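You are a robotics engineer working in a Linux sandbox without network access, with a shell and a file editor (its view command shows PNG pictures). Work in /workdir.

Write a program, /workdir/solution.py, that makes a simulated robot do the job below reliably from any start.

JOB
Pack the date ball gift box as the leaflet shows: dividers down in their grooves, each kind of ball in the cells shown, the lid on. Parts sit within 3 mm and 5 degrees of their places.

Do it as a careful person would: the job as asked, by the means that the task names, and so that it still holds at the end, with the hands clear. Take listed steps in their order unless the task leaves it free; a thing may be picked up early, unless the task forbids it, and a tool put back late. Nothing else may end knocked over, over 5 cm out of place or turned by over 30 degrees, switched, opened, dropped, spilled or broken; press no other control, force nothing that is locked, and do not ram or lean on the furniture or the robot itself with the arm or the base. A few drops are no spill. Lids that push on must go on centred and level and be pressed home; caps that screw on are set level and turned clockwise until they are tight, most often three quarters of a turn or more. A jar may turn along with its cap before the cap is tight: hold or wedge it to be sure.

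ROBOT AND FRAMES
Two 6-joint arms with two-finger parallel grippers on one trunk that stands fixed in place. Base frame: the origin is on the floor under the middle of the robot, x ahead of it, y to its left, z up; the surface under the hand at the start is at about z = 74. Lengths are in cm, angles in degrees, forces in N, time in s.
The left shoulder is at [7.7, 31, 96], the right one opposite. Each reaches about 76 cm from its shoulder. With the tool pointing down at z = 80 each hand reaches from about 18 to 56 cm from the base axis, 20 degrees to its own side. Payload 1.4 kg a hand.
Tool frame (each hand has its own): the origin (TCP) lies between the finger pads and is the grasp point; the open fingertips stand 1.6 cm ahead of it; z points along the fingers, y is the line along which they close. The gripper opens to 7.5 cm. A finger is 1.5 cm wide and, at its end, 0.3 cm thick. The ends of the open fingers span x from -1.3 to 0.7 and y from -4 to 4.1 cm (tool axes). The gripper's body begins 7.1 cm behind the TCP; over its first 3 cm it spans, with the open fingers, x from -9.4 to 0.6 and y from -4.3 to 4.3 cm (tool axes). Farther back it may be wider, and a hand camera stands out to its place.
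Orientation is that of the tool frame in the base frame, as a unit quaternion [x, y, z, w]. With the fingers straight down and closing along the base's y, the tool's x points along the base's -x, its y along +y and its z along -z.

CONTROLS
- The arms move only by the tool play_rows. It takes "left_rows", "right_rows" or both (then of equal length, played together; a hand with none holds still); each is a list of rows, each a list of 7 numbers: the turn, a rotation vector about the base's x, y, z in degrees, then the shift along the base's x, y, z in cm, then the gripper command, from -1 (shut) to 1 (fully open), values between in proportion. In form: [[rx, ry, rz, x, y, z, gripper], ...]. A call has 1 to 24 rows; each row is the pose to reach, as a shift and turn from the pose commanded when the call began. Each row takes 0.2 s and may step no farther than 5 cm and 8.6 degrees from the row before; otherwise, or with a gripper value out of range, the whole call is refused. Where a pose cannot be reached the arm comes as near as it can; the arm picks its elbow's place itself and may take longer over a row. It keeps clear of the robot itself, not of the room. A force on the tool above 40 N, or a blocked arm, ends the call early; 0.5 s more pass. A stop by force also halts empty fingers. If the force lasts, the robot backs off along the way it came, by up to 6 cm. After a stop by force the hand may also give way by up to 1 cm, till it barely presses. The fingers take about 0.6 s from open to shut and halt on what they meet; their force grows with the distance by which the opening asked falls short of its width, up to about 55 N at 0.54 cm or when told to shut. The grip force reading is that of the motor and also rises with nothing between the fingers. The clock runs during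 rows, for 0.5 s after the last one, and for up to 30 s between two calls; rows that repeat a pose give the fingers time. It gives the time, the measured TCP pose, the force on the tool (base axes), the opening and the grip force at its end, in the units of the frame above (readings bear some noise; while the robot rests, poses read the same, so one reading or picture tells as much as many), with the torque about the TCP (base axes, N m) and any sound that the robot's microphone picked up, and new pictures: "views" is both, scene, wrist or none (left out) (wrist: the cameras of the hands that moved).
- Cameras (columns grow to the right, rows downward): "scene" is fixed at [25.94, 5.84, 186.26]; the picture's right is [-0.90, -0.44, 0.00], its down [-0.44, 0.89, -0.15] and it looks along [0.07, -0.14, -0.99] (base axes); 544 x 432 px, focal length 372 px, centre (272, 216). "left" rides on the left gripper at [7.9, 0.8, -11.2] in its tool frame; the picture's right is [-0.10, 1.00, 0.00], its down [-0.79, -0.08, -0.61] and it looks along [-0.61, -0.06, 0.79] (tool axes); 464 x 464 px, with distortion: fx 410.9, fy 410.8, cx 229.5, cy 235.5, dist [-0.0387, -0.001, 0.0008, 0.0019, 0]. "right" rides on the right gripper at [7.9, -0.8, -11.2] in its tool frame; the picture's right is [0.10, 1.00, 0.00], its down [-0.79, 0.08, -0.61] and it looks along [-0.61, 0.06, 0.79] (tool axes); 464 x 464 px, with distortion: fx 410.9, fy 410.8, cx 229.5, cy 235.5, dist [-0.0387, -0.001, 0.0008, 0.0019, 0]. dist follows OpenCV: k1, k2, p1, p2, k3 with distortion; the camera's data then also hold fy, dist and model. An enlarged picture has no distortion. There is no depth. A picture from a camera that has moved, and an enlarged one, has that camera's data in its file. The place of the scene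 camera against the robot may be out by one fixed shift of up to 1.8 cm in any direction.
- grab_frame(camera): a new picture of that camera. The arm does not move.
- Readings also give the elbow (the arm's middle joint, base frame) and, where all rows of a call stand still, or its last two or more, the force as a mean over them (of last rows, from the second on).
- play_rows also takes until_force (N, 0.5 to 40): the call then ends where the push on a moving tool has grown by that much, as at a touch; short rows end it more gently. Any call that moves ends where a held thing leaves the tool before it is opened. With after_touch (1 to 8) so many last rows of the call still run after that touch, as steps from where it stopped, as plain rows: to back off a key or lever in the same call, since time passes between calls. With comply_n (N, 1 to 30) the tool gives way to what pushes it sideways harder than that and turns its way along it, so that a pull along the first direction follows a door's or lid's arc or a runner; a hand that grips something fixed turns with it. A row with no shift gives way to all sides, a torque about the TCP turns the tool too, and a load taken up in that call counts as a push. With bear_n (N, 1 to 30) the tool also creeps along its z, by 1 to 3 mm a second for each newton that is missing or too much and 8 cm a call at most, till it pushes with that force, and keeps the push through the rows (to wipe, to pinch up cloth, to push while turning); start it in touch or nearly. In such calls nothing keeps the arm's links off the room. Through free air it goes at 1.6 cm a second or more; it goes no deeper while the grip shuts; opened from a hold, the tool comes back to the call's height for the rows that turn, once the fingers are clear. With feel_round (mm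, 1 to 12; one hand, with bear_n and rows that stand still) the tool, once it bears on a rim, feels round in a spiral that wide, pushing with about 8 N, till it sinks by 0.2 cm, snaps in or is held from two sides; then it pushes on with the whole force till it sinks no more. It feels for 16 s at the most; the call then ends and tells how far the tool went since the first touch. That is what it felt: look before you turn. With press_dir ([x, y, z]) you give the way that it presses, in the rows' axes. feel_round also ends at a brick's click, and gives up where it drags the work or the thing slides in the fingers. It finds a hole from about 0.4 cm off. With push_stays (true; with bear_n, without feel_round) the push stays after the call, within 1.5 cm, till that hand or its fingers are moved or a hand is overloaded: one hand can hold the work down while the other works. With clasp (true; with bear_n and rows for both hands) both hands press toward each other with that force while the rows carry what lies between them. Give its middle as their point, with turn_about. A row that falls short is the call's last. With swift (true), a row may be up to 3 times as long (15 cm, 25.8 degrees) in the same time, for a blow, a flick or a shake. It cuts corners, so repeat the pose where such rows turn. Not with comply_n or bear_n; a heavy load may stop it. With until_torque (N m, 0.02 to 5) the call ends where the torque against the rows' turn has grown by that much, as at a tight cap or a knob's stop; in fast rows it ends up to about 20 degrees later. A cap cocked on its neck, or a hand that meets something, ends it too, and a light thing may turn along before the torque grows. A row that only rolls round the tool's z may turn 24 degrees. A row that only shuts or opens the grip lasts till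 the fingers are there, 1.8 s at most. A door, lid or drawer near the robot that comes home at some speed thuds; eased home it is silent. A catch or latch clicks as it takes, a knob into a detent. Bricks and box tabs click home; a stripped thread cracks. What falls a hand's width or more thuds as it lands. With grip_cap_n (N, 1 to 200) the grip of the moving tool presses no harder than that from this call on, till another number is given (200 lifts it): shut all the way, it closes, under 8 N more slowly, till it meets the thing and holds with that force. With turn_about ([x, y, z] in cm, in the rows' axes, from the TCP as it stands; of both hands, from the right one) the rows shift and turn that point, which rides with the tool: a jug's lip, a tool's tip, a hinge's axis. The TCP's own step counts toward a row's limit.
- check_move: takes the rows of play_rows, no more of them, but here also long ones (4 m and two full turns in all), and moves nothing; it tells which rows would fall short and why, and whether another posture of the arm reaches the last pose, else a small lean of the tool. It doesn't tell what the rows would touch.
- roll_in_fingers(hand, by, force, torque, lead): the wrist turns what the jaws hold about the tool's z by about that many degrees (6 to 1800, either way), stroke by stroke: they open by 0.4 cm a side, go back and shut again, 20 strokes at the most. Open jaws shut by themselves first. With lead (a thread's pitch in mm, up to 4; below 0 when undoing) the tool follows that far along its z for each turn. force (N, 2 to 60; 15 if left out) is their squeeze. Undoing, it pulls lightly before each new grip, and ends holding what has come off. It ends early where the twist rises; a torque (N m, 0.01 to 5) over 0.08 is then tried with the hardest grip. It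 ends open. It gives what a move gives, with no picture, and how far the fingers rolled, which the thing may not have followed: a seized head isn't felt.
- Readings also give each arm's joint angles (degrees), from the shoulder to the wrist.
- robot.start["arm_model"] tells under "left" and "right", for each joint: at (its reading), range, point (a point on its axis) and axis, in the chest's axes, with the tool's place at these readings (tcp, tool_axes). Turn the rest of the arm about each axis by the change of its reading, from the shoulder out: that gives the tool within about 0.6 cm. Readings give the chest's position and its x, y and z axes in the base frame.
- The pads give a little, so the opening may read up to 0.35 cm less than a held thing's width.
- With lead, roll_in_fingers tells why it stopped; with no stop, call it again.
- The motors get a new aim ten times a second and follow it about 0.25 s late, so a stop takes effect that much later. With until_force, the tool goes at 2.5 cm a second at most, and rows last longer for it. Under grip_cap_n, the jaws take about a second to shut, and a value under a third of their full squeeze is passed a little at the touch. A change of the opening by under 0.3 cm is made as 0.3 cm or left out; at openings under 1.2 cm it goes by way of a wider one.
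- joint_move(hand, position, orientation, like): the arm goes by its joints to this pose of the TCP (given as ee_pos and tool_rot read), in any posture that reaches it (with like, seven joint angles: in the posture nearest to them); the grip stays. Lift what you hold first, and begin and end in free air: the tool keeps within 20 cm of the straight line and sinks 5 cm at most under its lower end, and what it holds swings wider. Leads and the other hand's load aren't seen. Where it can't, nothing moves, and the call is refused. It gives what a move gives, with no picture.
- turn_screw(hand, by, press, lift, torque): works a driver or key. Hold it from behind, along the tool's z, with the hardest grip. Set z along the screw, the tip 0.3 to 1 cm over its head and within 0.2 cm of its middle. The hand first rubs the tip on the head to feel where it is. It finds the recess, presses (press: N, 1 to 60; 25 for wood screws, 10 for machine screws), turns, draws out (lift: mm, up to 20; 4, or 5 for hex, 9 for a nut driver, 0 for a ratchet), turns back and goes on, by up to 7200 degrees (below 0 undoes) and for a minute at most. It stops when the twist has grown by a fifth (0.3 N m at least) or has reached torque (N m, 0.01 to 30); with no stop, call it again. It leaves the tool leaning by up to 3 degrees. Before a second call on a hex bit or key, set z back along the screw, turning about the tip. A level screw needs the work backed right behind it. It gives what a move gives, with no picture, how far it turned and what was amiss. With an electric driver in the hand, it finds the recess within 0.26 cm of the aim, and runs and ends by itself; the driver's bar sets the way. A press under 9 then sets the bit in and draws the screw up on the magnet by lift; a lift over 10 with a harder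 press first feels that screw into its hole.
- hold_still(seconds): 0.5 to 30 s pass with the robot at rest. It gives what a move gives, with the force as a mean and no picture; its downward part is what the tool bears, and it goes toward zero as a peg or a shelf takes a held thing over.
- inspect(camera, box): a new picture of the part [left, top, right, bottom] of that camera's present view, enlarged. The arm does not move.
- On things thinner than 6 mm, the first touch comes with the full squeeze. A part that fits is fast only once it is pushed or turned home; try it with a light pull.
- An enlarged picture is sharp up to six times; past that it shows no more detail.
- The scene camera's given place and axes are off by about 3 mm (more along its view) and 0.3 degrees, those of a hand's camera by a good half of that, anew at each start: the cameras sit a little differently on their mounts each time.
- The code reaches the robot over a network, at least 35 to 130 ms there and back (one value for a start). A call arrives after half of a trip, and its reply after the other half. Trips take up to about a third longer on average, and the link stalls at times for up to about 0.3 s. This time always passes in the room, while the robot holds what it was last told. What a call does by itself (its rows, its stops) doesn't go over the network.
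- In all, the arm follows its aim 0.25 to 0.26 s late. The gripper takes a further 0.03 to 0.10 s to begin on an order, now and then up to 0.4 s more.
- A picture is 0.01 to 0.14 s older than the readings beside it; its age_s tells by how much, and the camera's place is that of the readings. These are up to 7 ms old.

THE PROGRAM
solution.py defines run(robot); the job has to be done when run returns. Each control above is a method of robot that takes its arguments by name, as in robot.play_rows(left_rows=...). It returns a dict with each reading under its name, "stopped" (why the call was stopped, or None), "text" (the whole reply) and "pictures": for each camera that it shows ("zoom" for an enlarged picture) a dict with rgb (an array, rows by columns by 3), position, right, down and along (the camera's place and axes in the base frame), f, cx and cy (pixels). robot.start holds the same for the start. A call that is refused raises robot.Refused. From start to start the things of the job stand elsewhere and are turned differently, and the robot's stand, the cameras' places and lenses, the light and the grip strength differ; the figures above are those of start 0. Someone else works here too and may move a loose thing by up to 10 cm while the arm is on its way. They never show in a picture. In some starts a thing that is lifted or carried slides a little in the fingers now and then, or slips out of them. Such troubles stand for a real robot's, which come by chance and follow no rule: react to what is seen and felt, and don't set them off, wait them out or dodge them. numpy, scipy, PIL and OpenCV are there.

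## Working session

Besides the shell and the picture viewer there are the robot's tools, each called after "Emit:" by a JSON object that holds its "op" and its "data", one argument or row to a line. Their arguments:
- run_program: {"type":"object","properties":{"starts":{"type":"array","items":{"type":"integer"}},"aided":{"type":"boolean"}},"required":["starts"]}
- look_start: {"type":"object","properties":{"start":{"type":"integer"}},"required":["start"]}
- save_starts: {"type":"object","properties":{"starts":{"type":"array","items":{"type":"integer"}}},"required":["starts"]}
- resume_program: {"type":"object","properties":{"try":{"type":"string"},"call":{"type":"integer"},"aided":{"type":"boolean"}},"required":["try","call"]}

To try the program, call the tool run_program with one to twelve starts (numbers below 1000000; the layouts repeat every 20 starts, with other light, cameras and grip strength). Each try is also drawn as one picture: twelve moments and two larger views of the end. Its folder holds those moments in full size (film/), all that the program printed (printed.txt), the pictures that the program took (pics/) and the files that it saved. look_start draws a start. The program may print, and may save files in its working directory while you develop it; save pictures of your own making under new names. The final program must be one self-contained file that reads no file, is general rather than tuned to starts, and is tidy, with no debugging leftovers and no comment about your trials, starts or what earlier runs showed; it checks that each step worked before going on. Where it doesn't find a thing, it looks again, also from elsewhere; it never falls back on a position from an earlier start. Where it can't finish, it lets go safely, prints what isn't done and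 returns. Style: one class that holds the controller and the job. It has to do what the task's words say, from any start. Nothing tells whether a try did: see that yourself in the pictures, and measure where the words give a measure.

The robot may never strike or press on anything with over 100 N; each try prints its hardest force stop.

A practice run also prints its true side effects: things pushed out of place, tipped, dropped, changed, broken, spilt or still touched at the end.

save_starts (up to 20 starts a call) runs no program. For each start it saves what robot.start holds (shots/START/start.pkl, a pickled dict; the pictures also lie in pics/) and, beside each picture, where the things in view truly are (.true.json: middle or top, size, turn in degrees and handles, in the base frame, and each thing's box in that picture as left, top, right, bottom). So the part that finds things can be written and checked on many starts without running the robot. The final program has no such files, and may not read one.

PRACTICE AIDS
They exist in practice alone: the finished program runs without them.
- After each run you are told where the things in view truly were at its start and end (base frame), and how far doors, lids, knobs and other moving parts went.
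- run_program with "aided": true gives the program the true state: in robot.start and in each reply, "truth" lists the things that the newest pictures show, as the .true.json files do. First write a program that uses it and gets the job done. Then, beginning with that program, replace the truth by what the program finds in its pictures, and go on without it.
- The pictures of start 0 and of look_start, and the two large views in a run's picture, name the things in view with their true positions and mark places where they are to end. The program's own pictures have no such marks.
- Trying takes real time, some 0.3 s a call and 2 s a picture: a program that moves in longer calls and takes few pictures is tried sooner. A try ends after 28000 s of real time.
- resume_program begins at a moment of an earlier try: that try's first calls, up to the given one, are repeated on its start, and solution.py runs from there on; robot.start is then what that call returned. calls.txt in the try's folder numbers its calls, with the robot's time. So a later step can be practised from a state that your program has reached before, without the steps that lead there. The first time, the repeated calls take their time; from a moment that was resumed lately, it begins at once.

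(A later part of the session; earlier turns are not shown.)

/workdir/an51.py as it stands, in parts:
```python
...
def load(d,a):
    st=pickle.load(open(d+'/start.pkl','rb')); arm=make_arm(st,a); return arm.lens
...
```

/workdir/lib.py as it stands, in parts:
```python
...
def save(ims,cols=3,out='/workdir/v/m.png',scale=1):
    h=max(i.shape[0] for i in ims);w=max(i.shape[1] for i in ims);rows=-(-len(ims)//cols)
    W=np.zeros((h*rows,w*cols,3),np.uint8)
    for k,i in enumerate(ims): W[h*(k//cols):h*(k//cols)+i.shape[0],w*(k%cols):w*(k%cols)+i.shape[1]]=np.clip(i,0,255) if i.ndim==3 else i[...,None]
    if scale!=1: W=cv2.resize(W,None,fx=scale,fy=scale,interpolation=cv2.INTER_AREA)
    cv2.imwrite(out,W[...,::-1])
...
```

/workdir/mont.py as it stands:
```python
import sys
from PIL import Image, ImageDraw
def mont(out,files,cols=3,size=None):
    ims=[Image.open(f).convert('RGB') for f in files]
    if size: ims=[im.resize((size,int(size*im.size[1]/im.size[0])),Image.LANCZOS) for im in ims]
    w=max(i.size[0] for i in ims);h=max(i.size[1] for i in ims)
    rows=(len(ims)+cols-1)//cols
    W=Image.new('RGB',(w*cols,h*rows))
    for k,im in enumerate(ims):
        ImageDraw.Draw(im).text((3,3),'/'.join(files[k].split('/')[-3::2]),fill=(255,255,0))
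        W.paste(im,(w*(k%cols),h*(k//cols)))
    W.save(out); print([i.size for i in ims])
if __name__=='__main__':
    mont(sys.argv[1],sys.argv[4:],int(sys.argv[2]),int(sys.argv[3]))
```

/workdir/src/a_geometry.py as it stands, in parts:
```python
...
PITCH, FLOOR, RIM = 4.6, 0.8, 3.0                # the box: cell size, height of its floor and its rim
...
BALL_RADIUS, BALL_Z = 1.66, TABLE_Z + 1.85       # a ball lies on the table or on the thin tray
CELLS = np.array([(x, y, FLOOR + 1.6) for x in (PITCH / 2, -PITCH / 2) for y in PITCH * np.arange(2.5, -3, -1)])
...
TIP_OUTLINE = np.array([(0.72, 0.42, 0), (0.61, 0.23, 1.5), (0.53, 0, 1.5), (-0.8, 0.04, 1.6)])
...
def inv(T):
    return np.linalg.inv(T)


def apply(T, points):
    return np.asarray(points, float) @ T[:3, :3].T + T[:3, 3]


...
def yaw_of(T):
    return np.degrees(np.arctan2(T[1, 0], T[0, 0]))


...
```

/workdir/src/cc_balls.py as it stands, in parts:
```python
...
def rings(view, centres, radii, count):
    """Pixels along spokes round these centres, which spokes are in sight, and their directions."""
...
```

```bash
cd /workdir && python3 summ.py 041_46 041_56 041_64| cut -c395-900; sed -n '/== checkpoint 695/,/== checkpoint 812/p' runs/041_start56/dev.txt | grep -v "^  [lr] c\|^align" | cut -c1-190
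```

```text
08) 712:R0(34 miss) 746:R0(23 miss) 769:R0(24 miss) 793:R0(24 miss) 817:R0(23 miss) 840:R0(24 miss) 864:R0(24 miss) 888:R0(27 miss) 915:rescue(29 0.16/0.15) 944:LID(47 p2 2N)
 795:R2(17) 812:B10r28(50 0.44/0.44 0.15/0.23) 862:R0(18) 880:B8r28(27 0.06/0.11) 907:R3(15) 922:B11r28(47 0.84/0.81 0.13/0.21) 969:LID(88 p2 2N !2)
miss) 679:B11l35(50 0.10/0.20) 729:R1(20) 749:B9l35(27 0.12/0.17) 776:LID(43 2N)
== checkpoint 695
== place_ball 35 9
take left plain date [40.21 31.64 75.85] 35 turn -76 cost 11
 pin [39.19 32.62 75.35] seen [ 0.05 -0.25 -0.22]
 pin [39.26 33.79 75.93] seen [-0.02 -1.42 -0.8 ] [-0.08  0.83  0.35]
 pin [39.39 34.33 76.1 ] seen [-0.2   0.29  0.18] [0.   1.   0.28]
missed 706
took False width 4.84 force 0.0 in hand [39.39 34.33 76.1 ]
 fit317 c710 0.1s box:101/0.93 sho:20/0.67 l=0.83[-0.1  -0.04  0.5  -0.09 -0.22  0.12]
 fit318 c710 0.1s box:221/0.92 sho:17/0.57 l=0.84[-0.02  0.06 -0.02  0.01  0.01  0.02]
 fit319 c710 0.1s box:58/0.62 sho:14/0.70 l=0.63[-0.03 -0.02  0.61 -0.07  0.09  0.19]
 fit320 c710 0.1s box:144/0.64 sho:13/0.62 l=0.62[-0.21  0.03 -0.13  0.05  0.04 -0.07]
 fit321 c710 0.1s box:58/0.68 sho:0/0.00 l=0.66[-0.13 -0.01  0.54 -0.11  0.01  0.08]
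 fit322 c710 0.1s box:138/0.75 sho:0/0.00 l=0.69[-0.11  0.17 -0.06  0.    0.05  0.11]
 fit323 c710 0.0s box:220/0.92 sho:18/0.62 l=0.85[-0.02  0.01 -0.01  0.    0.01  0.  ]
surveyed 4 [(0, 53, 31), (2, 32, 32), (3, 42, 25), (1, 40, 32)]
== checkpoint 716
== place_ball 35 9
take left plain date [40.25 31.64 75.85] 35 turn 76 cost 11
 pin [40.3  30.84 75.18] seen [ 0.09  0.35 -0.3 ]
 pin [40.36 30.97 74.99] seen [ 0.03  0.22 -0.11] [ 0.03  0.03 -0.08]
 pin [40.37 30.97 74.97] seen [ 0.02  0.04 -0.06] [-0.01 -0.07  0.01]
took True width 3.12 force 4.7 in hand [-0.27  0.    0.94]
 fit324 c729 0.1s box:44/0.96 sho:0/0.00 r=0.92[ 0.03 -0.22 -0.36 -0.16 -0.35  0.19]
 fit325 c729 0.1s box:107/0.77 sho:1/0.50 r=0.78[-0.    0.13 -0.04  0.01 -0.03  0.05]
 fit326 c729 0.1s box:37/0.67 sho:0/0.00 r=0.80[-0.02 -0.27 -0.29 -0.19 -0.08  0.18]
 fit327 c729 0.1s box:95/0.55 sho:0/0.00 r=0.59[ 0.01  0.12 -0.07 -0.   -0.05  0.06]
 fit328 c729 0.1s box:43/0.91 sho:3/0.60 r=0.92[ 0.   -0.12 -0.39 -0.1  -0.03  0.22]
 fit329 c729 0.1s box:104/0.78 sho:2/0.40 r=0.79[-0.13  0.04 -0.07 -0.01  0.01  0.06]
 fit330 c729 0.0s box:104/0.78 sho:2/0.33 r=0.78[ 0.01  0.04  0.01  0.01 -0.01  0.  ]
 !! 730 play_rows None ["left hand out of reach, approached as far as the arm can: row 7 (row 7: the arm can't take that pose from this posture; short by 2.2 cm and 2.0 degrees)"]
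 fit331 c734 0.1s box:107/0.97 sho:8/1.00 r=0.89[ 0.32 -0.24  0.14  0.07 -0.03  0.26]
 fit332 c734 0.1s box:249/0.93 sho:6/0.75 r=0.88[-0.02 -0.03  0.01 -0.01  0.01  0.01]
 fit333 c734 0.1s box:67/0.52 sho:6/0.60 r=0.53[-0.09 -0.23 -0.08  0.06 -0.13  0.33]
 fit334 c734 0.1s box:170/0.56 sho:7/0.64 r=0.56[ 0.16 -0.04  0.11  0.01 -0.04 -0.05]
 fit335 c734 0.1s box:50/0.50 sho:17/0.94 r=0.50[-0.23 -0.44  1.67 -0.05  0.04  0.2 ]
 fit336 c734 0.1s box:137/0.54 sho:18/1.00 r=0.52[ 0.25  0.11  0.14  0.04 -0.07  0.03]
 fit337 c734 0.1s box:253/0.93 sho:5/0.62 r=0.88[-0.02 -0.02 -0.   -0.01  0.01  0.  ]
 fit338 c739 0.1s box:80/0.94 sho:1/0.50 r=0.94[ 0.31 -0.06 -0.12  0.25 -0.09 -0.16]
 fit339 c739 0.1s box:149/0.75 sho:0/0.00 r=0.76[ 0.03  0.07  0.02  0.04  0.01 -0.01]
 fit340 c739 0.1s box:52/0.55 sho:0/0.00 r=0.64[ 0.32  0.01  0.03  0.26  0.11 -0.13]
 fit341 c739 0.1s box:114/0.46 sho:0/0.00 r=0.50[ 0.16  0.08 -0.02  0.03 -0.04 -0.04]
 fit342 c739 0.1s box:55/0.77 sho:2/1.00 r=0.82[ 0.31 -0.04 -0.04  0.3   0.23 -0.16]
 fit343 c739 0.1s box:121/0.74 sho:0/0.00 r=0.75[ 0.02  0.1  -0.02  0.04  0.    0.  ]
 fit344 c739 0.0s box:149/0.76 sho:0/0.00 r=0.77[ 0.    0.02 -0.01  0.01  0.    0.  ]
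 fit345 c741 0.2s box:219/0.84 sho:1/1.00 l=0.83[ 0.24  0.03  0.03  0.1   0.33 -0.32] r=0.85[ 0.02  0.04 -0.03 -0.   -0.07 -0.  ]
 fit346 c766 0.1s box:221/0.82 sho:1/1.00 l=0.82[ 0.11  0.03 -0.21 -0.16 -0.08 -0.03] r=0.85[0.01 0.02 0.07 0.03 0.04 0.02]
 fit347 c772 0.1s box:225/0.83 sho:1/1.00 l=0.83[-0.02  0.03 -0.05  0.03  0.01 -0.02] r=0.85[-0.01  0.01  0.03 -0.    0.    0.01]
 fit348 c777 0.2s box:249/0.86 sho:1/0.50 l=0.84[ 0.12 -0.14  0.11 -0.03 -0.11 -0.11] r=0.88[ 0.03 -0.06 -0.   -0.    0.04 -0.04]
rests 0.4840635190208976 [0. 0. 0.] true [0.49 0.6  0.1 ]
== checkpoint 777
== place_ball 28 8
take left coconut [53.38 31.49 75.85] 28 turn -76 cost 21
 pin [53.39 31.87 75.06] seen [ 0.12 -0.45 -0.47]
 pin [53.41 31.94 75.07] seen [ 0.11 -0.52 -0.48] [-0.    0.09  0.04]
missed 784
took False width 4.8 force 0.0 in hand [53.41 31.94 75.07]
 fit349 c789 0.1s box:95/0.90 sho:23/0.88 l=0.86[-0.43 -0.03  0.4  -0.24  0.17  0.44]
 fit350 c789 0.1s box:211/0.92 sho:21/0.81 l=0.86[-0.01  0.07 -0.    0.02  0.01  0.02]
 fit351 c789 0.1s box:59/0.60 sho:16/0.84 l=0.57[-0.48  0.05  0.32 -0.21 -0.02  0.48]
 fit352 c789 0.1s box:138/0.61 sho:14/0.67 l=0.56[-0.04  0.   -0.02  0.02 -0.   -0.02]
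 fit353 c789 0.1s box:57/0.68 sho:0/0.00 l=0.62[-0.58  0.02  0.28 -0.22 -0.1   0.39]
 fit354 c789 0.1s box:134/0.75 sho:0/0.00 l=0.67[ 0.04  0.18  0.05 -0.    0.    0.12]
 fit355 c789 0.1s box:210/0.91 sho:21/0.81 l=0.85[-0.02 -0.   -0.   -0.    0.01 -0.  ]
surveyed 3 [(0, 53, 31), (2, 31, 32), (3, 42, 25)]
== checkpoint 795
== relay 2
take left sesame [31.33 32.23 75.85] 0 turn 45 cost 7
 pin [30.89 31.61 75.4 ] seen [ 0.12  0.11 -0.48]
 pin [30.96 31.54 75.18] seen [ 0.05  0.19 -0.27] [ 0.05 -0.04 -0.14]
 pin [31.   31.52 75.11] seen [ 0.01 -0.02 -0.06] [ 0.05 -0.02 -0.06]
 pin [31.03 31.5  75.08] seen [ 0.01  0.   -0.02] [ 0.08 -0.04 -0.06]
took True width 3.24 force 5.8 in hand [-0.15  0.    0.92]
== checkpoint 812
```

```bash
cd /workdir && sed -n '/== checkpoint 487/,/== checkpoint 528/p;/== checkpoint 712/,/== checkpoint 769/p' runs/041_start46/dev.txt | grep -v "^  [lr] c\|^align" | awk '/^ fit/{n++; if(n>0){l=$0}; next} {if(l){print l; l=""}; print}' | cut -c1-190;  sed -n '/== checkpoint 487/,/== checkpoint 528/p' runs/041_start46/dev.txt | grep -B3 "watch failed" | cut -c1-190; ls runs/041_start46/view* runs/041_start56/view*
```

```text
== checkpoint 487
== place_ball 7 8
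take left coconut [43.47 41.39 75.85] 7 turn 0 cost 0
 pin [43.98 41.86 75.76] seen [ 0.05  0.01 -0.09]
 pin [43.81 41.89 75.89] seen [ 0.22 -0.02 -0.22] [-0.19  0.    0.2 ]
 pin [43.9  41.96 75.64] seen [-0.28 -0.06  0.45] [ 0.11  0.07 -0.23]
 pin [44.05 41.99 75.37] seen [-0.04  0.04  0.04] [ 0.44  0.09 -0.66]
 pin [44.04 41.98 75.4 ] seen [ 0.45  0.09 -0.7 ] [-0.01 -0.    0.06]
took True width 3.25 force 5.6 in hand [-0.45  0.    0.72]
 fit277 c521 0.2s box:105/0.36 sho:1/0.04 l=0.28[ 0.04  4.38  0.91  0.63 -0.03 -0.18] r=0.27[-1.86 -1.31  0.72  0.16  1.87 -0.31]
watch failed
 fit284 c524 0.1s box:243/0.94 sho:14/0.70 l=0.81[ 0.07 -0.04  0.02 -0.01 -0.03 -0.  ]
surveyed 5 [(2, 32, 36), (3, 32, 50), (0, 35, 17), (1, 54, 49), (3, 47, 50)]
== checkpoint 528
== checkpoint 712
== relay 0
take left coconut [35.29 16.82 75.85] 0 turn 15 cost 119
 pin [35.9  17.43 76.31] seen [-0.17  0.03  0.43]
 pin [35.87 17.49 76.37] seen [-0.14 -0.02  0.36] [-0.06  0.05  0.12]
 pin [35.87 17.49 76.38] seen [-0.05  0.05  0.11] [-0.    0.    0.01]
 pin [35.86 17.48 76.4 ] seen [ 0.01  0.   -0.02] [-0.04 -0.01  0.07]
 pin [35.85 17.47 76.41] seen [-0.03  0.01  0.07] [-0.01 -0.06 -0.  ]
took False width 4.77 force 0.0 in hand [35.85 17.47 76.41]
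 fit368 c730 0.1s box:270/0.90 sho:9/0.56 l=0.75[ 0.   -0.01  0.   -0.   -0.   -0.  ]
surveyed 1 [(0, 66, -13)]
== checkpoint 746
== relay 0
take left coconut [ 66.41 -13.    75.85] 35 turn 0 cost 45
missed 749
took False width 4.77 force 0.0 in hand [ 66.41 -13.    75.85]
 fit375 c753 0.1s box:268/0.89 sho:6/0.55 l=0.75[ 0.    0.01  0.    0.   -0.    0.  ]
surveyed 1 [(0, 87, 4)]
== checkpoint 769
  l c517 dq[0.   0.86 0.   0.   0.   0.  ] err[-0.05 -0.   -0.04 -0.02  0.02 -0.  ] xyz[0.05 0.01 0.01] sd -0.28 0.99
  l c519 dq[-0.   -4.68 -3.36  8.04 -0.   -0.  ] err[-0.01  0.81  1.17 -0.4   0.   -0.  ] xyz[-0.61  0.42 -0.94] sd -0.49 1.13
 fit277 c521 0.2s box:105/0.36 sho:1/0.04 l=0.28[ 0.04  4.38  0.91  0.63 -0.03 -0.18] r=0.27[-1.86 -1.31  0.72  0.16  1.87 -0.31]
watch failed
runs/041_start46/view_miss_749.pkl
runs/041_start46/view_miss_773.pkl
runs/041_start46/view_miss_797.pkl
runs/041_start46/view_miss_820.pkl
runs/041_start46/view_miss_844.pkl
runs/041_start46/view_miss_868.pkl
runs/041_start46/view_miss_891.pkl
runs/041_start56/view_miss_706.pkl
runs/041_start56/view_miss_784.pkl
```

```bash
cd /workdir && sed -n '/== checkpoint 487/,/== checkpoint 528/p' runs/041_start46/dev.txt | grep -v "^ pin" | cut -c1-170 | tail -42 | head -33; python3 - <<'EOF'
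from lib import *
for n in (460,487,528,565,712,746):
    S=pickle.load(open(f'runs/041_start46/state{n}.pkl','rb'))[0]; print(n,S['box'].local[:3,3],round(yaw_of(S['box'].local),1),S['left'].bias,S['right'].bias)
L=pickle.load(open('runs/041_start46/log.pkl','rb')); last=None
for n,l in enumerate(L):
    for t in l[2].get('truth') or []:
        if t['name']=='wooden gift box':
            c=(*t['centre'][:2],t['yaw'])
            if c!=last: print(n+1,c,end='; '); last=c
EOF
```

```text
  r c502 dq[-11.62 -17.82  14.82   4.26  -6.82  -9.7 ] err[-0.02  0.03  0.43 -0.44 -0.    0.  ] xyz[ 0.   -0.01 -0.2 ] sd -0.14 0.59
  l c503 dq[52.32 -2.78  2.48 -0.98  0.11  0.81] err[ 0.24  0.38 -0.82  0.48 -0.09 -0.01] xyz[ 0.07 -0.27  0.07] sd -0.26 0.93
 fit268 c504 0.1s box:48/0.92 sho:5/0.71 r=0.90[ 0.43 -0.42  0.03  0.1  -0.29 -0.07]
 fit269 c504 0.1s box:131/0.86 sho:5/0.71 r=0.83[ 0.01 -0.   -0.01 -0.01 -0.01  0.01]
 fit270 c504 0.1s box:41/0.79 sho:9/0.75 r=0.83[ 0.44 -0.4   0.06 -0.02 -0.02 -0.05]
 fit271 c504 0.1s box:116/0.84 sho:8/0.67 r=0.82[-0.    0.04  0.01  0.01 -0.    0.01]
 fit272 c504 0.1s box:39/0.71 sho:0/0.00 r=0.80[ 0.45 -0.63  1.76  0.09 -0.32 -0.1 ]
 fit273 c504 0.1s box:115/0.66 sho:0/0.00 r=0.69[-0.06  0.15 -0.04  0.04  0.03  0.03]
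 fit274 c504 0.0s box:132/0.89 sho:6/0.75 r=0.86[-0.01  0.02 -0.01  0.    0.    0.01]
 fit275 c506 0.2s box:262/0.89 sho:24/0.80 l=0.84[ 0.37  0.32  0.23 -0.39 -0.03  0.2 ] r=0.85[-0.1   0.2  -0.09  0.1   0.02  0.1 ]
align 5.13 [-1.82 -0.44  0.  ]
  l c507 dq[-0.56  3.65  0.   -4.09  0.   -0.71] err[-0.05  0.21 -0.01  0.34 -0.11 -0.01] xyz[-0.16  0.12 -0.12] sd -0.32 0.89
align 0.98 [-0.27  0.01  0.  ]
  l c508 dq[ 0.   -0.54  0.    0.09  0.   -0.32] err[ 0.08  0.35  0.07  0.38 -0.03  0.22] xyz[-0.31  0.11 -0.23] sd -0.42 0.96
  l c509 dq[ 0.    0.    0.   -1.08  0.    0.28] err[ 0.06 -0.03  0.11 -0.89  0.02  0.12] xyz[ 0.23 -0.21 -0.05] sd -0.41 0.96
align 1.0 [ 0.31 -0.11  0.  ]
  l c510 dq[ 0.   -0.81  0.    0.   -0.23  0.  ] err[-0.01 -0.1  -0.01 -0.01  0.03 -0.  ] xyz[ 0.04 -0.01  0.07] sd -0.37 0.94
  l c511 dq[0.   0.4  0.65 0.   0.57 0.  ] err[-0.04 -0.24  0.46  0.03 -0.25 -0.1 ] xyz[-0.22  0.1  -0.  ] sd -0.29 0.99
align 1.17 [-0.24 -0.04  0.  ]
  l c512 dq[0.   0.   0.   0.16 0.   0.07] err[-0.02 -0.01  0.11 -0.2  -0.09  0.12] xyz[-0.   -0.02 -0.04] sd -0.29 0.99
  l c513 dq[ 0.    0.    0.   -0.5   0.   -0.62] err[ 0.09 -0.02 -0.01 -0.1   0.06  0.23] xyz[ 0.01 -0.08  0.01] sd -0.28 0.99
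align 1.1 [-0.01 -0.08  0.  ]
 fit276 c515 0.1s box:222/0.85 sho:13/0.54 l=0.80[ 0.11  0.05  0.05  0.    0.04 -0.03] r=0.81[ 0.01  0.01  0.02  0.01 -0.04  0.01]
align 1.17 [-0.03 -0.08  0.  ]
  l c516 dq[0.   1.17 0.   0.   0.   0.  ] err[ 0.   -0.56  0.02 -0.07 -0.02 -0.05] xyz[ 0.15 -0.11  0.35] sd -0.28 0.99
  l c517 dq[0.   0.86 0.   0.   0.   0.  ] err[-0.05 -0.   -0.04 -0.02  0.02 -0.  ] xyz[0.05 0.01 0.01] sd -0.28 0.99
  l c519 dq[-0.   -4.68 -3.36  8.04 -0.   -0.  ] err[-0.01  0.81  1.17 -0.4   0.   -0.  ] xyz[-0.61  0.42 -0.94] sd -0.49 1.13
 fit277 c521 0.2s box:105/0.36 sho:1/0.04 l=0.28[ 0.04  4.38  0.91  0.63 -0.03 -0.18] r=0.27[-1.86 -1.31  0.72  0.16  1.87 -0.31]
watch failed
  r c522 dq[-76.19  25.1  -34.36  39.53  16.83 -17.86] err[-0.04 -0.41  0.55 -0.18  0.1   0.13] xyz[-0.15  0.09 -0.03] sd -0.02 0.68
  l c523 dq[  6.51 -16.42  -8.53  23.62   5.96  41.41] err[-0.35 -0.59 -0.47  0.29 -0.19 -0.6 ] xyz[0.17 0.11 0.55] sd -0.3 1.01
 fit278 c524 0.1s box:106/0.93 sho:14/0.78 l=0.80[-0.34  0.44  0.05  0.28  0.14  0.05]
 fit279 c524 0.1s box:241/0.92 sho:12/0.67 l=0.82[ 0.14 -0.32  0.09 -0.1  -0.08 -0.05]
460 [40.39  5.08 74.  ] -7.1 [ 2.62 -1.91 -1.96  0.04 -0.06  0.  ] [ 0.24  0.11 -0.24 -0.17  1.08 -0.11]
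487 [40.21  5.01 74.  ] -6.8 [ 2.6  -2.61 -2.58  0.71  0.6  -0.18] [-0.52  1.34  0.21  0.46 -0.2  -0.38]
528 [40.28  5.02 74.  ] -6.9 [ 2.54 -2.15 -6.15  1.73  1.48 -0.  ] [-0.38  0.99  0.27  0.43  0.33 -0.33]
565 [38.48  5.9  74.  ] -3.4 [ 2.8  -2.52 -3.1   0.51  0.78 -0.2 ] [-0.52  1.76 -0.07  0.79  0.01 -0.43]
712 [38.54  5.91 74.  ] -3.4 [ 2.86 -2.09 -3.06  0.16  0.55 -0.32] [-0.24  0.85 -0.29  0.56  0.42 -0.26]
746 [38.54  5.91 74.  ] -3.4 [ 2.64 -2.05 -2.64  0.11  0.68 -0.01] [-0.24  0.85 -0.29  0.56  0.42 -0.26]
1 (40.5, 5.2, -96.0); 52 (40.5, 5.1, -96.0); 56 (40.4, 5.0, -96.0); 90 (40.4, 4.9, -96.0); 94 (40.3, 4.9, -97.0); 136 (40.2, 4.9, -97.0); 142 (40.1, 4.8, -97.0); 178 (40.1, 4.7, -97.0); 182 (40.1, 4.7, -96.0); 226 (40.1, 4.6, -96.0); 229 (40.0, 4.6, -96.0); 230 (39.9, 4.5, -96.0); 271 (39.7, 4.5, -95.0); 519 (38.7, 5.2, -95.0); 522 (37.9, 5.1, -91.0); 970 (37.9, 5.1, -92.0); 977 (37.9, 5.1, -91.0); 978 (37.8, 5.1, -91.0); 
```

```bash
cd /workdir && python3 - <<'EOF'
from lib import *
for n in (275,276,277):
    views,parts,*_=pickle.load(open(f'runs/041_start46/fit{n}.pkl','rb'))
    h=views[0].eye; b=[c for c in views[0].clutter if c.parent is h]
    print(n,h.width,'tips',apply(inv(parts[0].local)@h.local,TIP_OUTLINE[2:]).ravel()-np.tile([*CELLS[8,:2],RIM],2),[x.local[:3,3] for x in b])
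L=pickle.load(open('runs/041_start46/log.pkl','rb'))
for n in range(513,522):
    r=L[n][2]
    if 'left_ee_pos' in r: print(n+1,r['left_ee_pos'],r['left_ft_force'],r['left_grip_width'],r['left_finger_force'])
EOF
python3 mont.py v/m.png 1 1000 runs/041_start46/fit276.jpg runs/041_start46/fit277.jpg
```

```text
275 3.25 tips [-0.69  0.18  2.67  0.5  -0.42  2.73] [array([-0.45,  0.  ,  0.72])]
276 3.25 tips [-0.22  0.01  0.33  0.97 -0.59  0.42] [array([-0.2 ,  0.03,  0.21])]
277 3.63 tips [-1.26  0.62  3.01 -0.07  0.03  3.03] []
516 [37.63, 7.46, 78.47] [-0.3, 0.6, 2.6] 3.25 6.0
517 [37.46, 7.62, 77.93] [-0.8, 0.0, 0.0] 3.25 5.7
518 [37.47, 7.61, 77.98] [1.5, -1.2, 2.3] 3.53 0.1
519 [36.86, 8.03, 81.54] [-0.7, 0.3, -6.0] 3.63 0.1
522 [36.91, 8.0, 81.79] [-0.1, -0.1, -3.8] 3.84 0.1
[(1000, 500), (1000, 500)]
```

View /workdir/v/m.png

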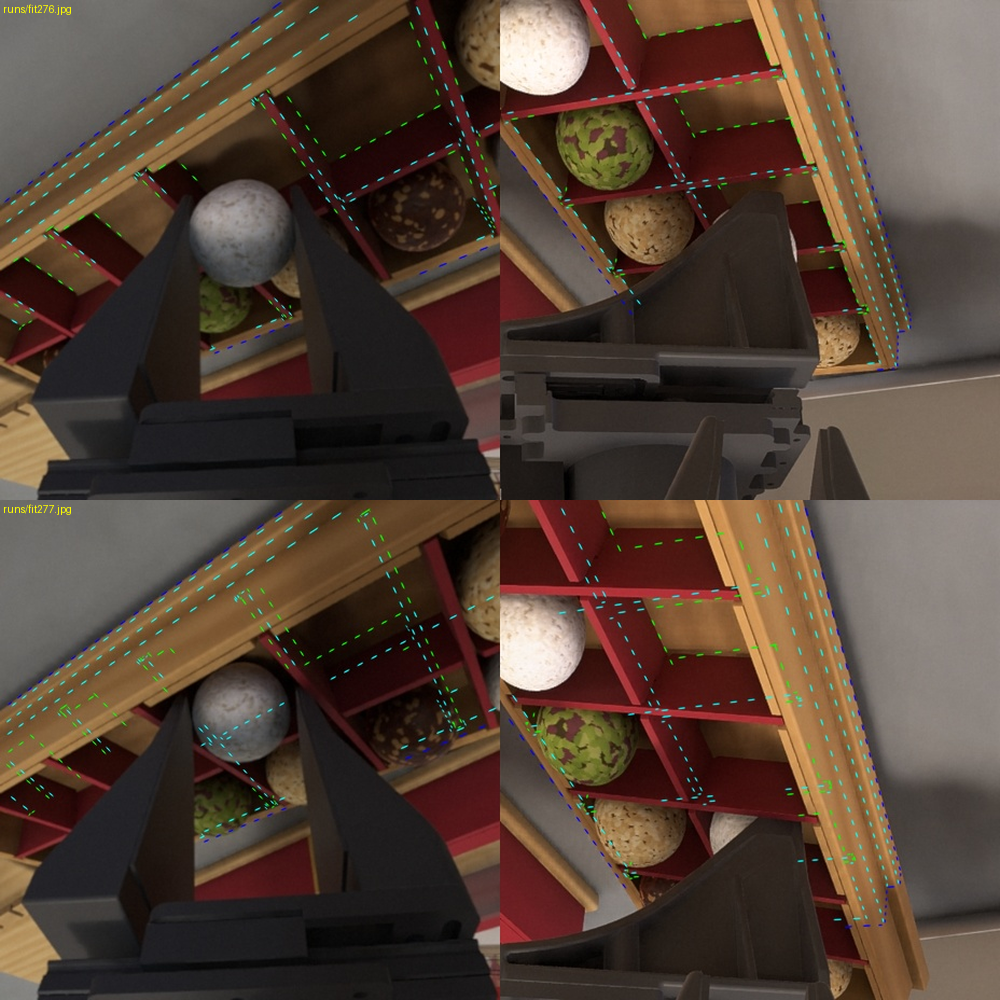

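```bash
cd /workdir && ls runs/041_*/view_miss* | grep -v start46; cat > an49.py <<'EOF'
import sys
from lib import *
ims=[]
for f in sys.argv[1:]:
    v=pickle.load(open(f,'rb')); v.rgb=v.rgb.astype(np.float32); im=v.rgb.astype(np.uint8).copy()
    c,span=v.near; px,clear,_=rings(v,c,[BALL_RADIUS],36)
    for p,k in zip(px[:,0],clear): cv2.circle(im,tuple(p.astype(int)),1,(0,255,0) if k else (255,0,0),-1)
    ims.append(im)
save(ims,3)
EOF
python3 an49.py $(ls runs/041_*/view_miss* | grep -v start46) runs/041_start46/view_miss_749.pkl; grep -h -B3 -A1 "took False" runs/041_start55/dev.txt runs/041_start64/dev.txt | cut -c1-170; grep -H '!!' runs/041_*/dev.txt | cut -c6-230
```

```text
runs/041_start55/view_miss_455.pkl
runs/041_start56/view_miss_706.pkl
runs/041_start56/view_miss_784.pkl
  r c454 dq[ 28.21  23.32 -30.58 -27.59  -0.07  20.49] err[ 0.05 -0.01 -0.46  0.36  0.24 -0.08] xyz[0.09 0.07 0.21] sd -0.16 0.84
missed 455
  r c456 dq[-0.   -3.31 -4.79  8.1  -0.    0.  ] err[-0.06  0.31  0.16 -0.43 -0.01 -0.15] xyz[ 0.07 -0.01 -0.31] sd -0.25 0.9
took False width 4.8 force 0.1 in hand [41.58 20.61 75.85]
  r c458 dq[-99.08 -38.01  19.43  53.42   0.56 -45.77] err[ 0.39  0.2   0.35 -0.63 -0.12  0.16] xyz[ 0.28  0.06 -0.26] sd -0.3 0.86
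--
 pin [55.1  36.66 75.03] seen [ 0.19 -0.24 -0.19] [ 0.37 -0.62 -0.27]
 !! 669 play_rows stopped in row 8 (left hand): the held thing left the tool; the commanded pose is now the measured one ['stopped in row 8 (left hand): the held thing le
  l c671 dq[-0.   -4.51 -2.7   7.21  0.   -0.  ] err[-0.04 -0.12  0.64 -0.47  0.01  0.01] xyz[-0.14 -0.   -0.18] sd -0.29 0.99
took False width 4.84 force 0.0 in hand [55.1  36.66 75.03]
  r c672 dq[-27.19   3.9  -20.55  13.26  34.65  48.7 ] err[ 0.05  0.21 -0.71  0.76  0.22  0.32] xyz[-0.05  0.02  0.23] sd -0.22 0.91
041_start49/dev.txt: !! 565 play_rows stopped in row 8 (right hand): the held thing left the tool; the commanded pose is now the measured one ['stopped in row 8 (right hand): the held thing left the tool; the commanded pose i
041_start49/dev.txt: !! in the way: right 629
041_start56/dev.txt: !! 730 play_rows None ["left hand out of reach, approached as far as the arm can: row 7 (row 7: the arm can't take that pose from this posture; short by 2.2 cm and 2.0 degrees)"]
041_start56/dev.txt: !! 994 play_rows None ['left hand out of reach, approached as far as the arm can: row 2 (row 2: joint 4 at its end (1 is at the shoulder); short by 2.6 cm and 2.0 degrees)']
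041_start56/dev.txt: !! 1005 play_rows None ['left hand out of reach, approached as far as the arm can: row 1 (row 1: joint 4 at its end (1 is at the shoulder); short by 0.4 cm and 0.0 degrees)']
041_start64/dev.txt: !! 669 play_rows stopped in row 8 (left hand): the held thing left the tool; the commanded pose is now the measured one ['stopped in row 8 (left hand): the held thing left the tool; the commanded pose is 
```

View /workdir/v/m.png

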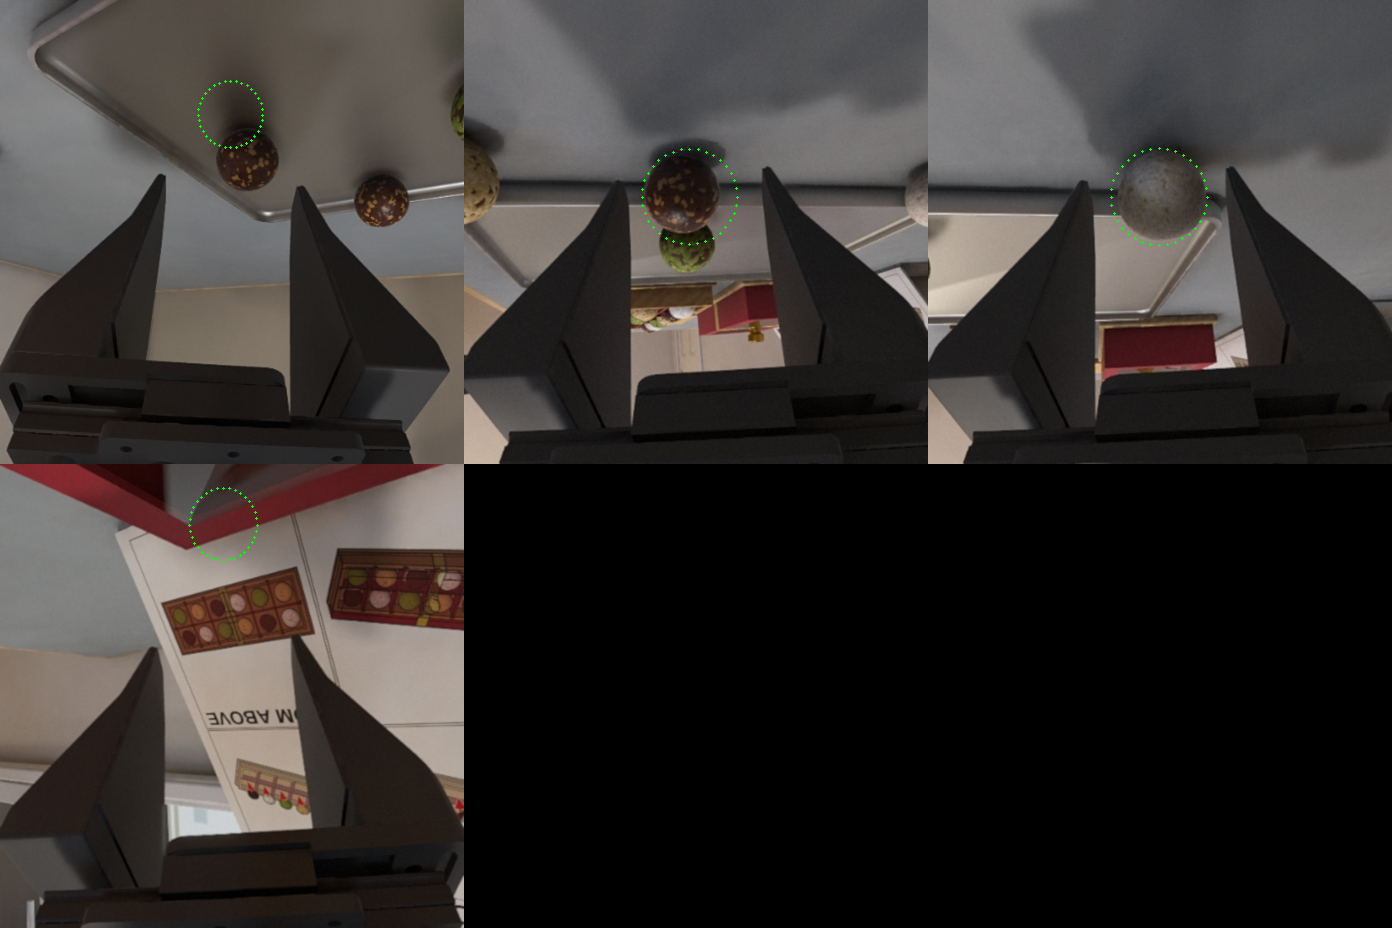

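```bash
cd /workdir && sed -n '/== checkpoint 969/,$p' runs/041_start56/dev.txt | grep -v "^ fit" | cut -c1-140 | head -32; sed -n '/== checkpoint 282/,/== checkpoint 407/p' runs/041_start57/dev.txt | grep "^gather\|^rests" | cut -c1-150
```

```text
== checkpoint 969
== close_lid
  l c971 dq[-87.12 -11.03   4.21  38.27  14.63 -19.69] err[-0.22  0.01  1.24 -0.76  0.05 -0.08] xyz[-0.2   0.   -0.52] sd -1.26 1.07
  r c972 dq[ 17.31   9.57 -43.21  15.98   5.2  -29.3 ] err[ 0.07  0.46 -1.09  0.41  0.01 -0.1 ] xyz[0.18 0.12 0.15] sd -0.01 0.85
  r c974 dq[ -3.81  12.23   4.6  -27.87 -11.21 -29.4 ] err[-0.09  0.05 -0.45 -0.1   0.14  0.06] xyz[ 0.26 -0.05  0.23] sd -0.02 0.84
  r c976 dq[-0.28  1.59  4.87 -6.4   0.12  0.05] err[-0.18 -0.31 -0.21 -0.    0.08  0.1 ] xyz[ 0.23 -0.14  0.42] sd 0.07 0.9
  r c978 dq[ 0.    0.    0.   -0.49  0.    0.  ] err[ 0.11 -0.03  0.26 -0.59  0.13  0.02] xyz[ 0.09  0.1  -0.02] sd 0.07 0.9
  r c979 dq[ 0.    0.43  0.    1.29 -0.81  0.  ] err[ 0.06  0.38 -0.35  0.2   0.02  0.  ] xyz[-0.01  0.05 -0.19] sd 0.07 0.9
  r c981 dq[ 0.   -0.69  0.    0.    0.38  0.  ] err[-0.04  0.44  0.05 -0.09  0.09  0.07] xyz[-0.08 -0.08 -0.44] sd 0.07 0.9
  r c982 dq[ 0.    0.    0.    0.   -0.69  0.  ] err[-0.02  0.09  0.19 -0.31 -0.01 -0.  ] xyz[ 0.01 -0.02 -0.16] sd 0.07 0.9
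  r c985 dq[ 0.   -2.46 -5.78  8.24  0.    0.  ] err[ 0.02  0.91  0.66 -0.18 -0.   -0.  ] xyz[-0.39 -0.09 -1.22] sd -0.14 1.04
  r c986 dq[  6.08 -33.75  54.21 -20.01   4.62   9.33] err[0.15 0.04 0.62 0.04 0.01 0.06] xyz[-0.42 -0.05 -0.35] sd -0.15 1.03
  l c988 dq[ 90.98 -12.15  26.06 -48.33   0.67  44.98] err[-0.19  0.42 -0.83  0.16 -0.27 -0.39] xyz[ 0.26 -0.19  0.22] sd -1.36 0.99
  r c991 dq[-66.55 -14.58 -18.56  58.99   1.95 -42.95] err[ 0.63  0.27  0.1  -0.26 -0.35  0.35] xyz[ 0.38  0.23 -0.19] sd -0.23 0.98
  l c992 dq[  4.12  50.26 -70.72  39.59   7.16  25.09] err[ -0.81   5.17 -11.19   6.07  -0.61  -0.98] xyz[ 0.86 -0.15  0.63] sd -1.36 0.99
 !! 994 play_rows None ['left hand out of reach, approached as far as the arm can: row 2 (row 2: joint 4 at its end (1 is at the shoulder); 
  l c994 dq[-93.33 -43.57  55.15   3.68  -6.94 -68.37] err[ 93.28  45.76 -64.42   3.9    7.31  69.27] xyz[  9.3  -62.06  -4.14] sd -1.36 0.9
  l c996 dq[-93.28 -45.76  64.42  -3.9   -7.31 -69.27] err[-0.97 -1.01  3.24 -2.6   1.04 -0.03] xyz[-0.72  0.45 -0.83] sd -1.36 0.99
  r c997 dq[ 65.81  14.21  17.9  -58.76  -1.6   42.52] err[-0.16  0.03 -0.31  0.62  0.18 -0.22] xyz[ 0.   -0.2   0.06] sd -0.23 0.97
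  l c999 dq[ 81.69   3.8   14.44 -49.86 -13.98  24.06] err[-0.79 -0.71 -0.46  0.74 -0.22 -1.16] xyz[0.42 0.45 0.67] sd -1.12 1.13
  r c1002 dq[-66.29 -14.58 -17.64  58.36   1.73 -42.64] err[-0.49  0.01  0.78 -0.82 -0.44 -0.25] xyz[-0.07 -0.1  -0.37] sd -0.23 0.97
  l c1003 dq[ 14.16  36.62 -61.7   42.35  20.65  46.34] err[-0.19  2.02 -4.43  3.   -0.24 -0.24] xyz[0.13 0.02 0.26] sd -1.12 1.13
 !! 1005 play_rows None ['left hand out of reach, approached as far as the arm can: row 1 (row 1: joint 4 at its end (1 is at the shoulder);
  l c1005 dq[-93.99 -40.54  48.69   6.58  -7.29 -69.13] err[ 93.69  46.08 -64.56   3.21   7.23  68.86] xyz[  9.27 -62.52  -4.3 ] sd -1.12 1.
  l c1007 dq[-93.69 -46.08  64.56  -3.21  -7.23 -68.86] err[-0.26 -0.24  3.1  -2.13  1.12  0.36] xyz[-0.54  0.12 -1.14] sd -1.12 1.13
  r c1008 dq[ 66.94  14.46  17.22 -58.28  -1.51  43.13] err[ 0.21  0.18 -0.17  0.22  0.48 -0.03] xyz[-0.02  0.   -0.06] sd -0.28 0.94
  l c1010 dq[103.    -7.11  18.36 -42.56  14.48  67.68] err[-1.06 -0.4   0.93 -1.03 -0.6  -1.67] xyz[ 0.52  0.41 -0.16] sd -0.98 1.21
align 2.91 [-1.06 -0.78  0.82 -1.28 -0.79 -0.11 -1.08 -0.71  0.11 -1.29 -0.73 -0.82]
  r c1014 dq[-0.07  0.    0.    0.    0.    0.  ] err[-0.15 -0.07 -0.01  0.19 -0.04 -0.05] xyz[-0.02 -0.12  0.03] sd -0.28 0.94
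  r c1015 dq[ 0.45  1.06  2.71 -6.24  0.    0.71] err[-0.03 -0.02 -0.2   0.78 -0.01 -0.11] xyz[-0.15 -0.09  0.01] sd -0.26 0.94
align 1.15 [-0.28 -0.15  0.11 -0.32 -0.15  0.   -0.29 -0.14 -0.   -0.32 -0.14 -0.11]
  r c1016 dq[ 0.   -0.06  0.    0.    0.    0.  ] err[-0.16 -0.1   0.01 -0.21 -0.02 -0.1 ] xyz[ 0.14 -0.07  0.1 ] sd -0.23 0.92
rests 1.0036950366399333 [-0.53  0.66  0.16] true [-0.57  0.7   0.1 ]
gather 0 [-0.53  0.66  0.16]
gathered right 2.54 [ 0.3 -0.3  0.2] tips [-0.04 -0.13  0.86  0.83  0.73  1.32]
rests 1.124364804798537 [0.6  0.6  0.12] true [0.64 0.65 0.1 ]
gather 0 [0.6  0.6  0.12]
gathered left 2.3 [ 2.2 -2.  -0.4] tips [ 0.12 -0.11  1.02  0.93 -0.92  1.62]
rests 0.9460711874701255 [-0.51  0.61  0.11] true [-0.57  0.7   0.1 ]
gather 0 [-0.51  0.61  0.11]
gathered right 2.81 [-0.5 -0.3  0.1] tips [ 0.06 -0.    0.81  0.93  0.85  1.27]
rests 1.1276070548534227 [0.17 0.55 0.12] true [0.24 0.6  0.  ]
gather 0 [0.17 0.55 0.12]
gathered left 2.3 [ 1.  -1.2  0.7] tips [ 0.03  0.03  0.96  1.15 -0.27  1.55]
rests 1.1390404492332846 [ 0.63 -0.17  0.08] true [ 0.74 -0.15  0.1 ]
gather 0 [ 0.63 -0.17  0.08]
gathered right 2.85 [-0.3 -0.6 -0.6] tips [ 0.11 -0.    0.83  0.44  1.17  1.27]
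rests 1.1222069623410473 [0.09 0.22 0.11] true [0.08 0.28 0.  ]
```

```bash
cd /workdir && sed -n '/== checkpoint 969/,$p' runs/041_start56/dev.txt | grep "^ fit\|^watch" | grep " c989\| c990\| c1000\| c1001\| c101[123]" | cut -c1-150; ls runs/041_start56/fit4[0-9][0-9].jpg | wc -l
```

```text
 fit418 c989 0.1s box:66/0.82 sho:0/0.00 l=0.79[-0.11 -0.27  0.    0.05  0.18  0.09]
 fit419 c989 0.1s box:90/0.45 sho:0/0.00 l=0.45[ 0.04  0.46  0.06  0.1  -0.01  0.17]
 fit420 c989 0.1s box:49/0.62 sho:0/0.00 l=0.60[-0.17 -0.49 -0.01  0.05  0.32 -0.05]
 fit421 c989 0.1s box:76/0.36 sho:0/0.00 l=0.36[-0.38  1.3  -0.08  0.19  0.26  0.52]
 fit422 c989 0.1s box:59/0.80 sho:2/0.50 l=0.75[-0.72 -0.67 -0.8   0.17 -1.17 -0.26]
 fit423 c989 0.1s box:84/0.46 sho:3/0.75 l=0.46[ 0.57  0.71  0.32  0.08 -0.23  0.42]
 fit424 c989 0.1s box:66/0.74 sho:0/0.00 l=0.71[-0.05  0.04 -0.01 -0.33  0.48  0.19]
 fit425 c989 0.1s box:87/0.42 sho:0/0.00 l=0.42[-0.05  0.17 -0.01  0.04  0.03  0.05]
 fit426 c989 0.1s box:33/0.42 sho:0/0.00 l=0.39[-3.28  1.85  5.51 -1.17  0.29 -0.49]
 fit427 c989 0.1s box:57/0.30 sho:1/0.50 l=0.31[ 0.   -0.89  1.75 -1.12  0.21  0.16]
 fit428 c989 0.1s box:66/0.75 sho:3/0.60 l=0.71[-0.81 -0.25  2.07 -0.8  -1.32 -0.18]
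 fit429 c989 0.1s box:86/0.44 sho:3/0.60 l=0.44[ 0.55  0.31  0.4  -0.06 -0.26  0.31]
 fit437 c1000 0.1s box:41/0.77 sho:0/0.00 l=0.72[-0.28 -0.14  0.07 -0.19 -0.01  0.12]
 fit438 c1000 0.1s box:72/0.48 sho:0/0.00 l=0.45[-0.16  0.11 -0.15  0.08  0.04 -0.04]
 fit439 c1000 0.1s box:34/0.69 sho:2/0.40 l=0.66[-0.53  0.39  1.52 -0.46  0.21  0.16]
 fit440 c1000 0.1s box:79/0.49 sho:0/0.00 l=0.47[-0.02  0.55  0.05  0.12  0.04  0.13]
 fit441 c1000 0.1s box:35/0.74 sho:2/0.40 l=0.62[-1.86  1.67  1.09 -0.05 -0.06  0.14]
 fit442 c1000 0.1s box:68/0.49 sho:2/0.40 l=0.46[ 0.52  1.36  0.37  0.25 -0.14  0.41]
 fit443 c1000 0.1s box:43/0.83 sho:0/0.00 l=0.78[-0.34 -0.33  0.09 -0.16  0.07  0.08]
 fit444 c1000 0.1s box:73/0.49 sho:0/0.00 l=0.46[-0.11  0.27 -0.16  0.12  0.03 -0.  ]
 fit445 c1000 0.1s box:37/0.76 sho:3/0.60 l=0.74[-0.37 -0.17  0.15 -0.11  0.54  0.07]
 fit446 c1000 0.1s box:73/0.46 sho:0/0.00 l=0.46[-0.38  0.46 -0.28  0.16  0.15  0.01]
 fit447 c1000 0.1s box:31/0.52 sho:3/0.60 l=0.49[-2.01  2.04  2.21 -0.47 -0.18  0.18]
 fit448 c1000 0.1s box:67/0.37 sho:1/0.20 l=0.36[0.16 0.55 0.19 0.06 0.15 0.17]
 fit456 c1011 0.1s box:55/0.68 sho:1/0.14 l=0.63[-0.07  0.05 -0.11  0.17  0.16 -0.02]
 fit457 c1011 0.1s box:136/0.65 sho:2/0.25 l=0.64[-0.    0.32 -0.04  0.1   0.03  0.12]
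 fit458 c1011 0.1s box:45/0.47 sho:1/0.25 l=0.48[-0.1   0.1  -0.16  0.19 -0.04  0.03]
 fit459 c1011 0.1s box:123/0.54 sho:1/0.25 l=0.54[-0.15  0.6  -0.09  0.11  0.13  0.26]
 fit460 c1011 0.1s box:41/0.49 sho:0/0.00 l=0.45[-0.11  0.05 -0.26  0.17 -0.11 -0.02]
 fit461 c1011 0.1s box:104/0.58 sho:0/0.00 l=0.55[0.08 0.5  0.07 0.08 0.02 0.25]
 fit462 c1011 0.1s box:56/0.75 sho:2/0.25 l=0.69[-0.05  0.01 -0.18  0.48 -0.3  -0.  ]
 fit463 c1011 0.1s box:135/0.67 sho:2/0.22 l=0.65[ 0.02  0.4  -0.05  0.13  0.03  0.14]
 fit464 c1011 0.1s box:43/0.49 sho:0/0.00 l=0.41[ 0.5  -0.64  0.22  0.41 -0.33 -0.33]
 fit465 c1011 0.1s box:121/0.61 sho:0/0.00 l=0.56[ 1.4   1.18  1.21 -0.1   0.39  0.94]
 fit466 c1011 0.1s box:44/0.48 sho:1/0.25 l=0.49[-0.05 -0.04  0.    0.44  0.13 -0.01]
 fit467 c1011 0.1s box:124/0.55 sho:1/0.25 l=0.55[-0.44  0.7  -0.25  0.15  0.24  0.24]
 fit468 c1011 0.0s box:132/0.73 sho:2/0.50 l=0.74[ 0.02  0.08  0.03  0.02 -0.01  0.03]
 fit469 c1013 0.3s box:207/0.71 lid:103/0.59 r=0.61[-0.01  0.9   0.6  -0.1  -0.36 -0.34] l=0.67[-0.07 -0.26 -0.08 -0.02  0.1  -0.08]
77
```

```bash
cd /workdir && python3 mont.py v/m.png 3 464 runs/041_start56/fit419.jpg runs/041_start56/fit444.jpg runs/041_start56/fit463.jpg
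```

```text
[(464, 464), (464, 464), (464, 464)]
```

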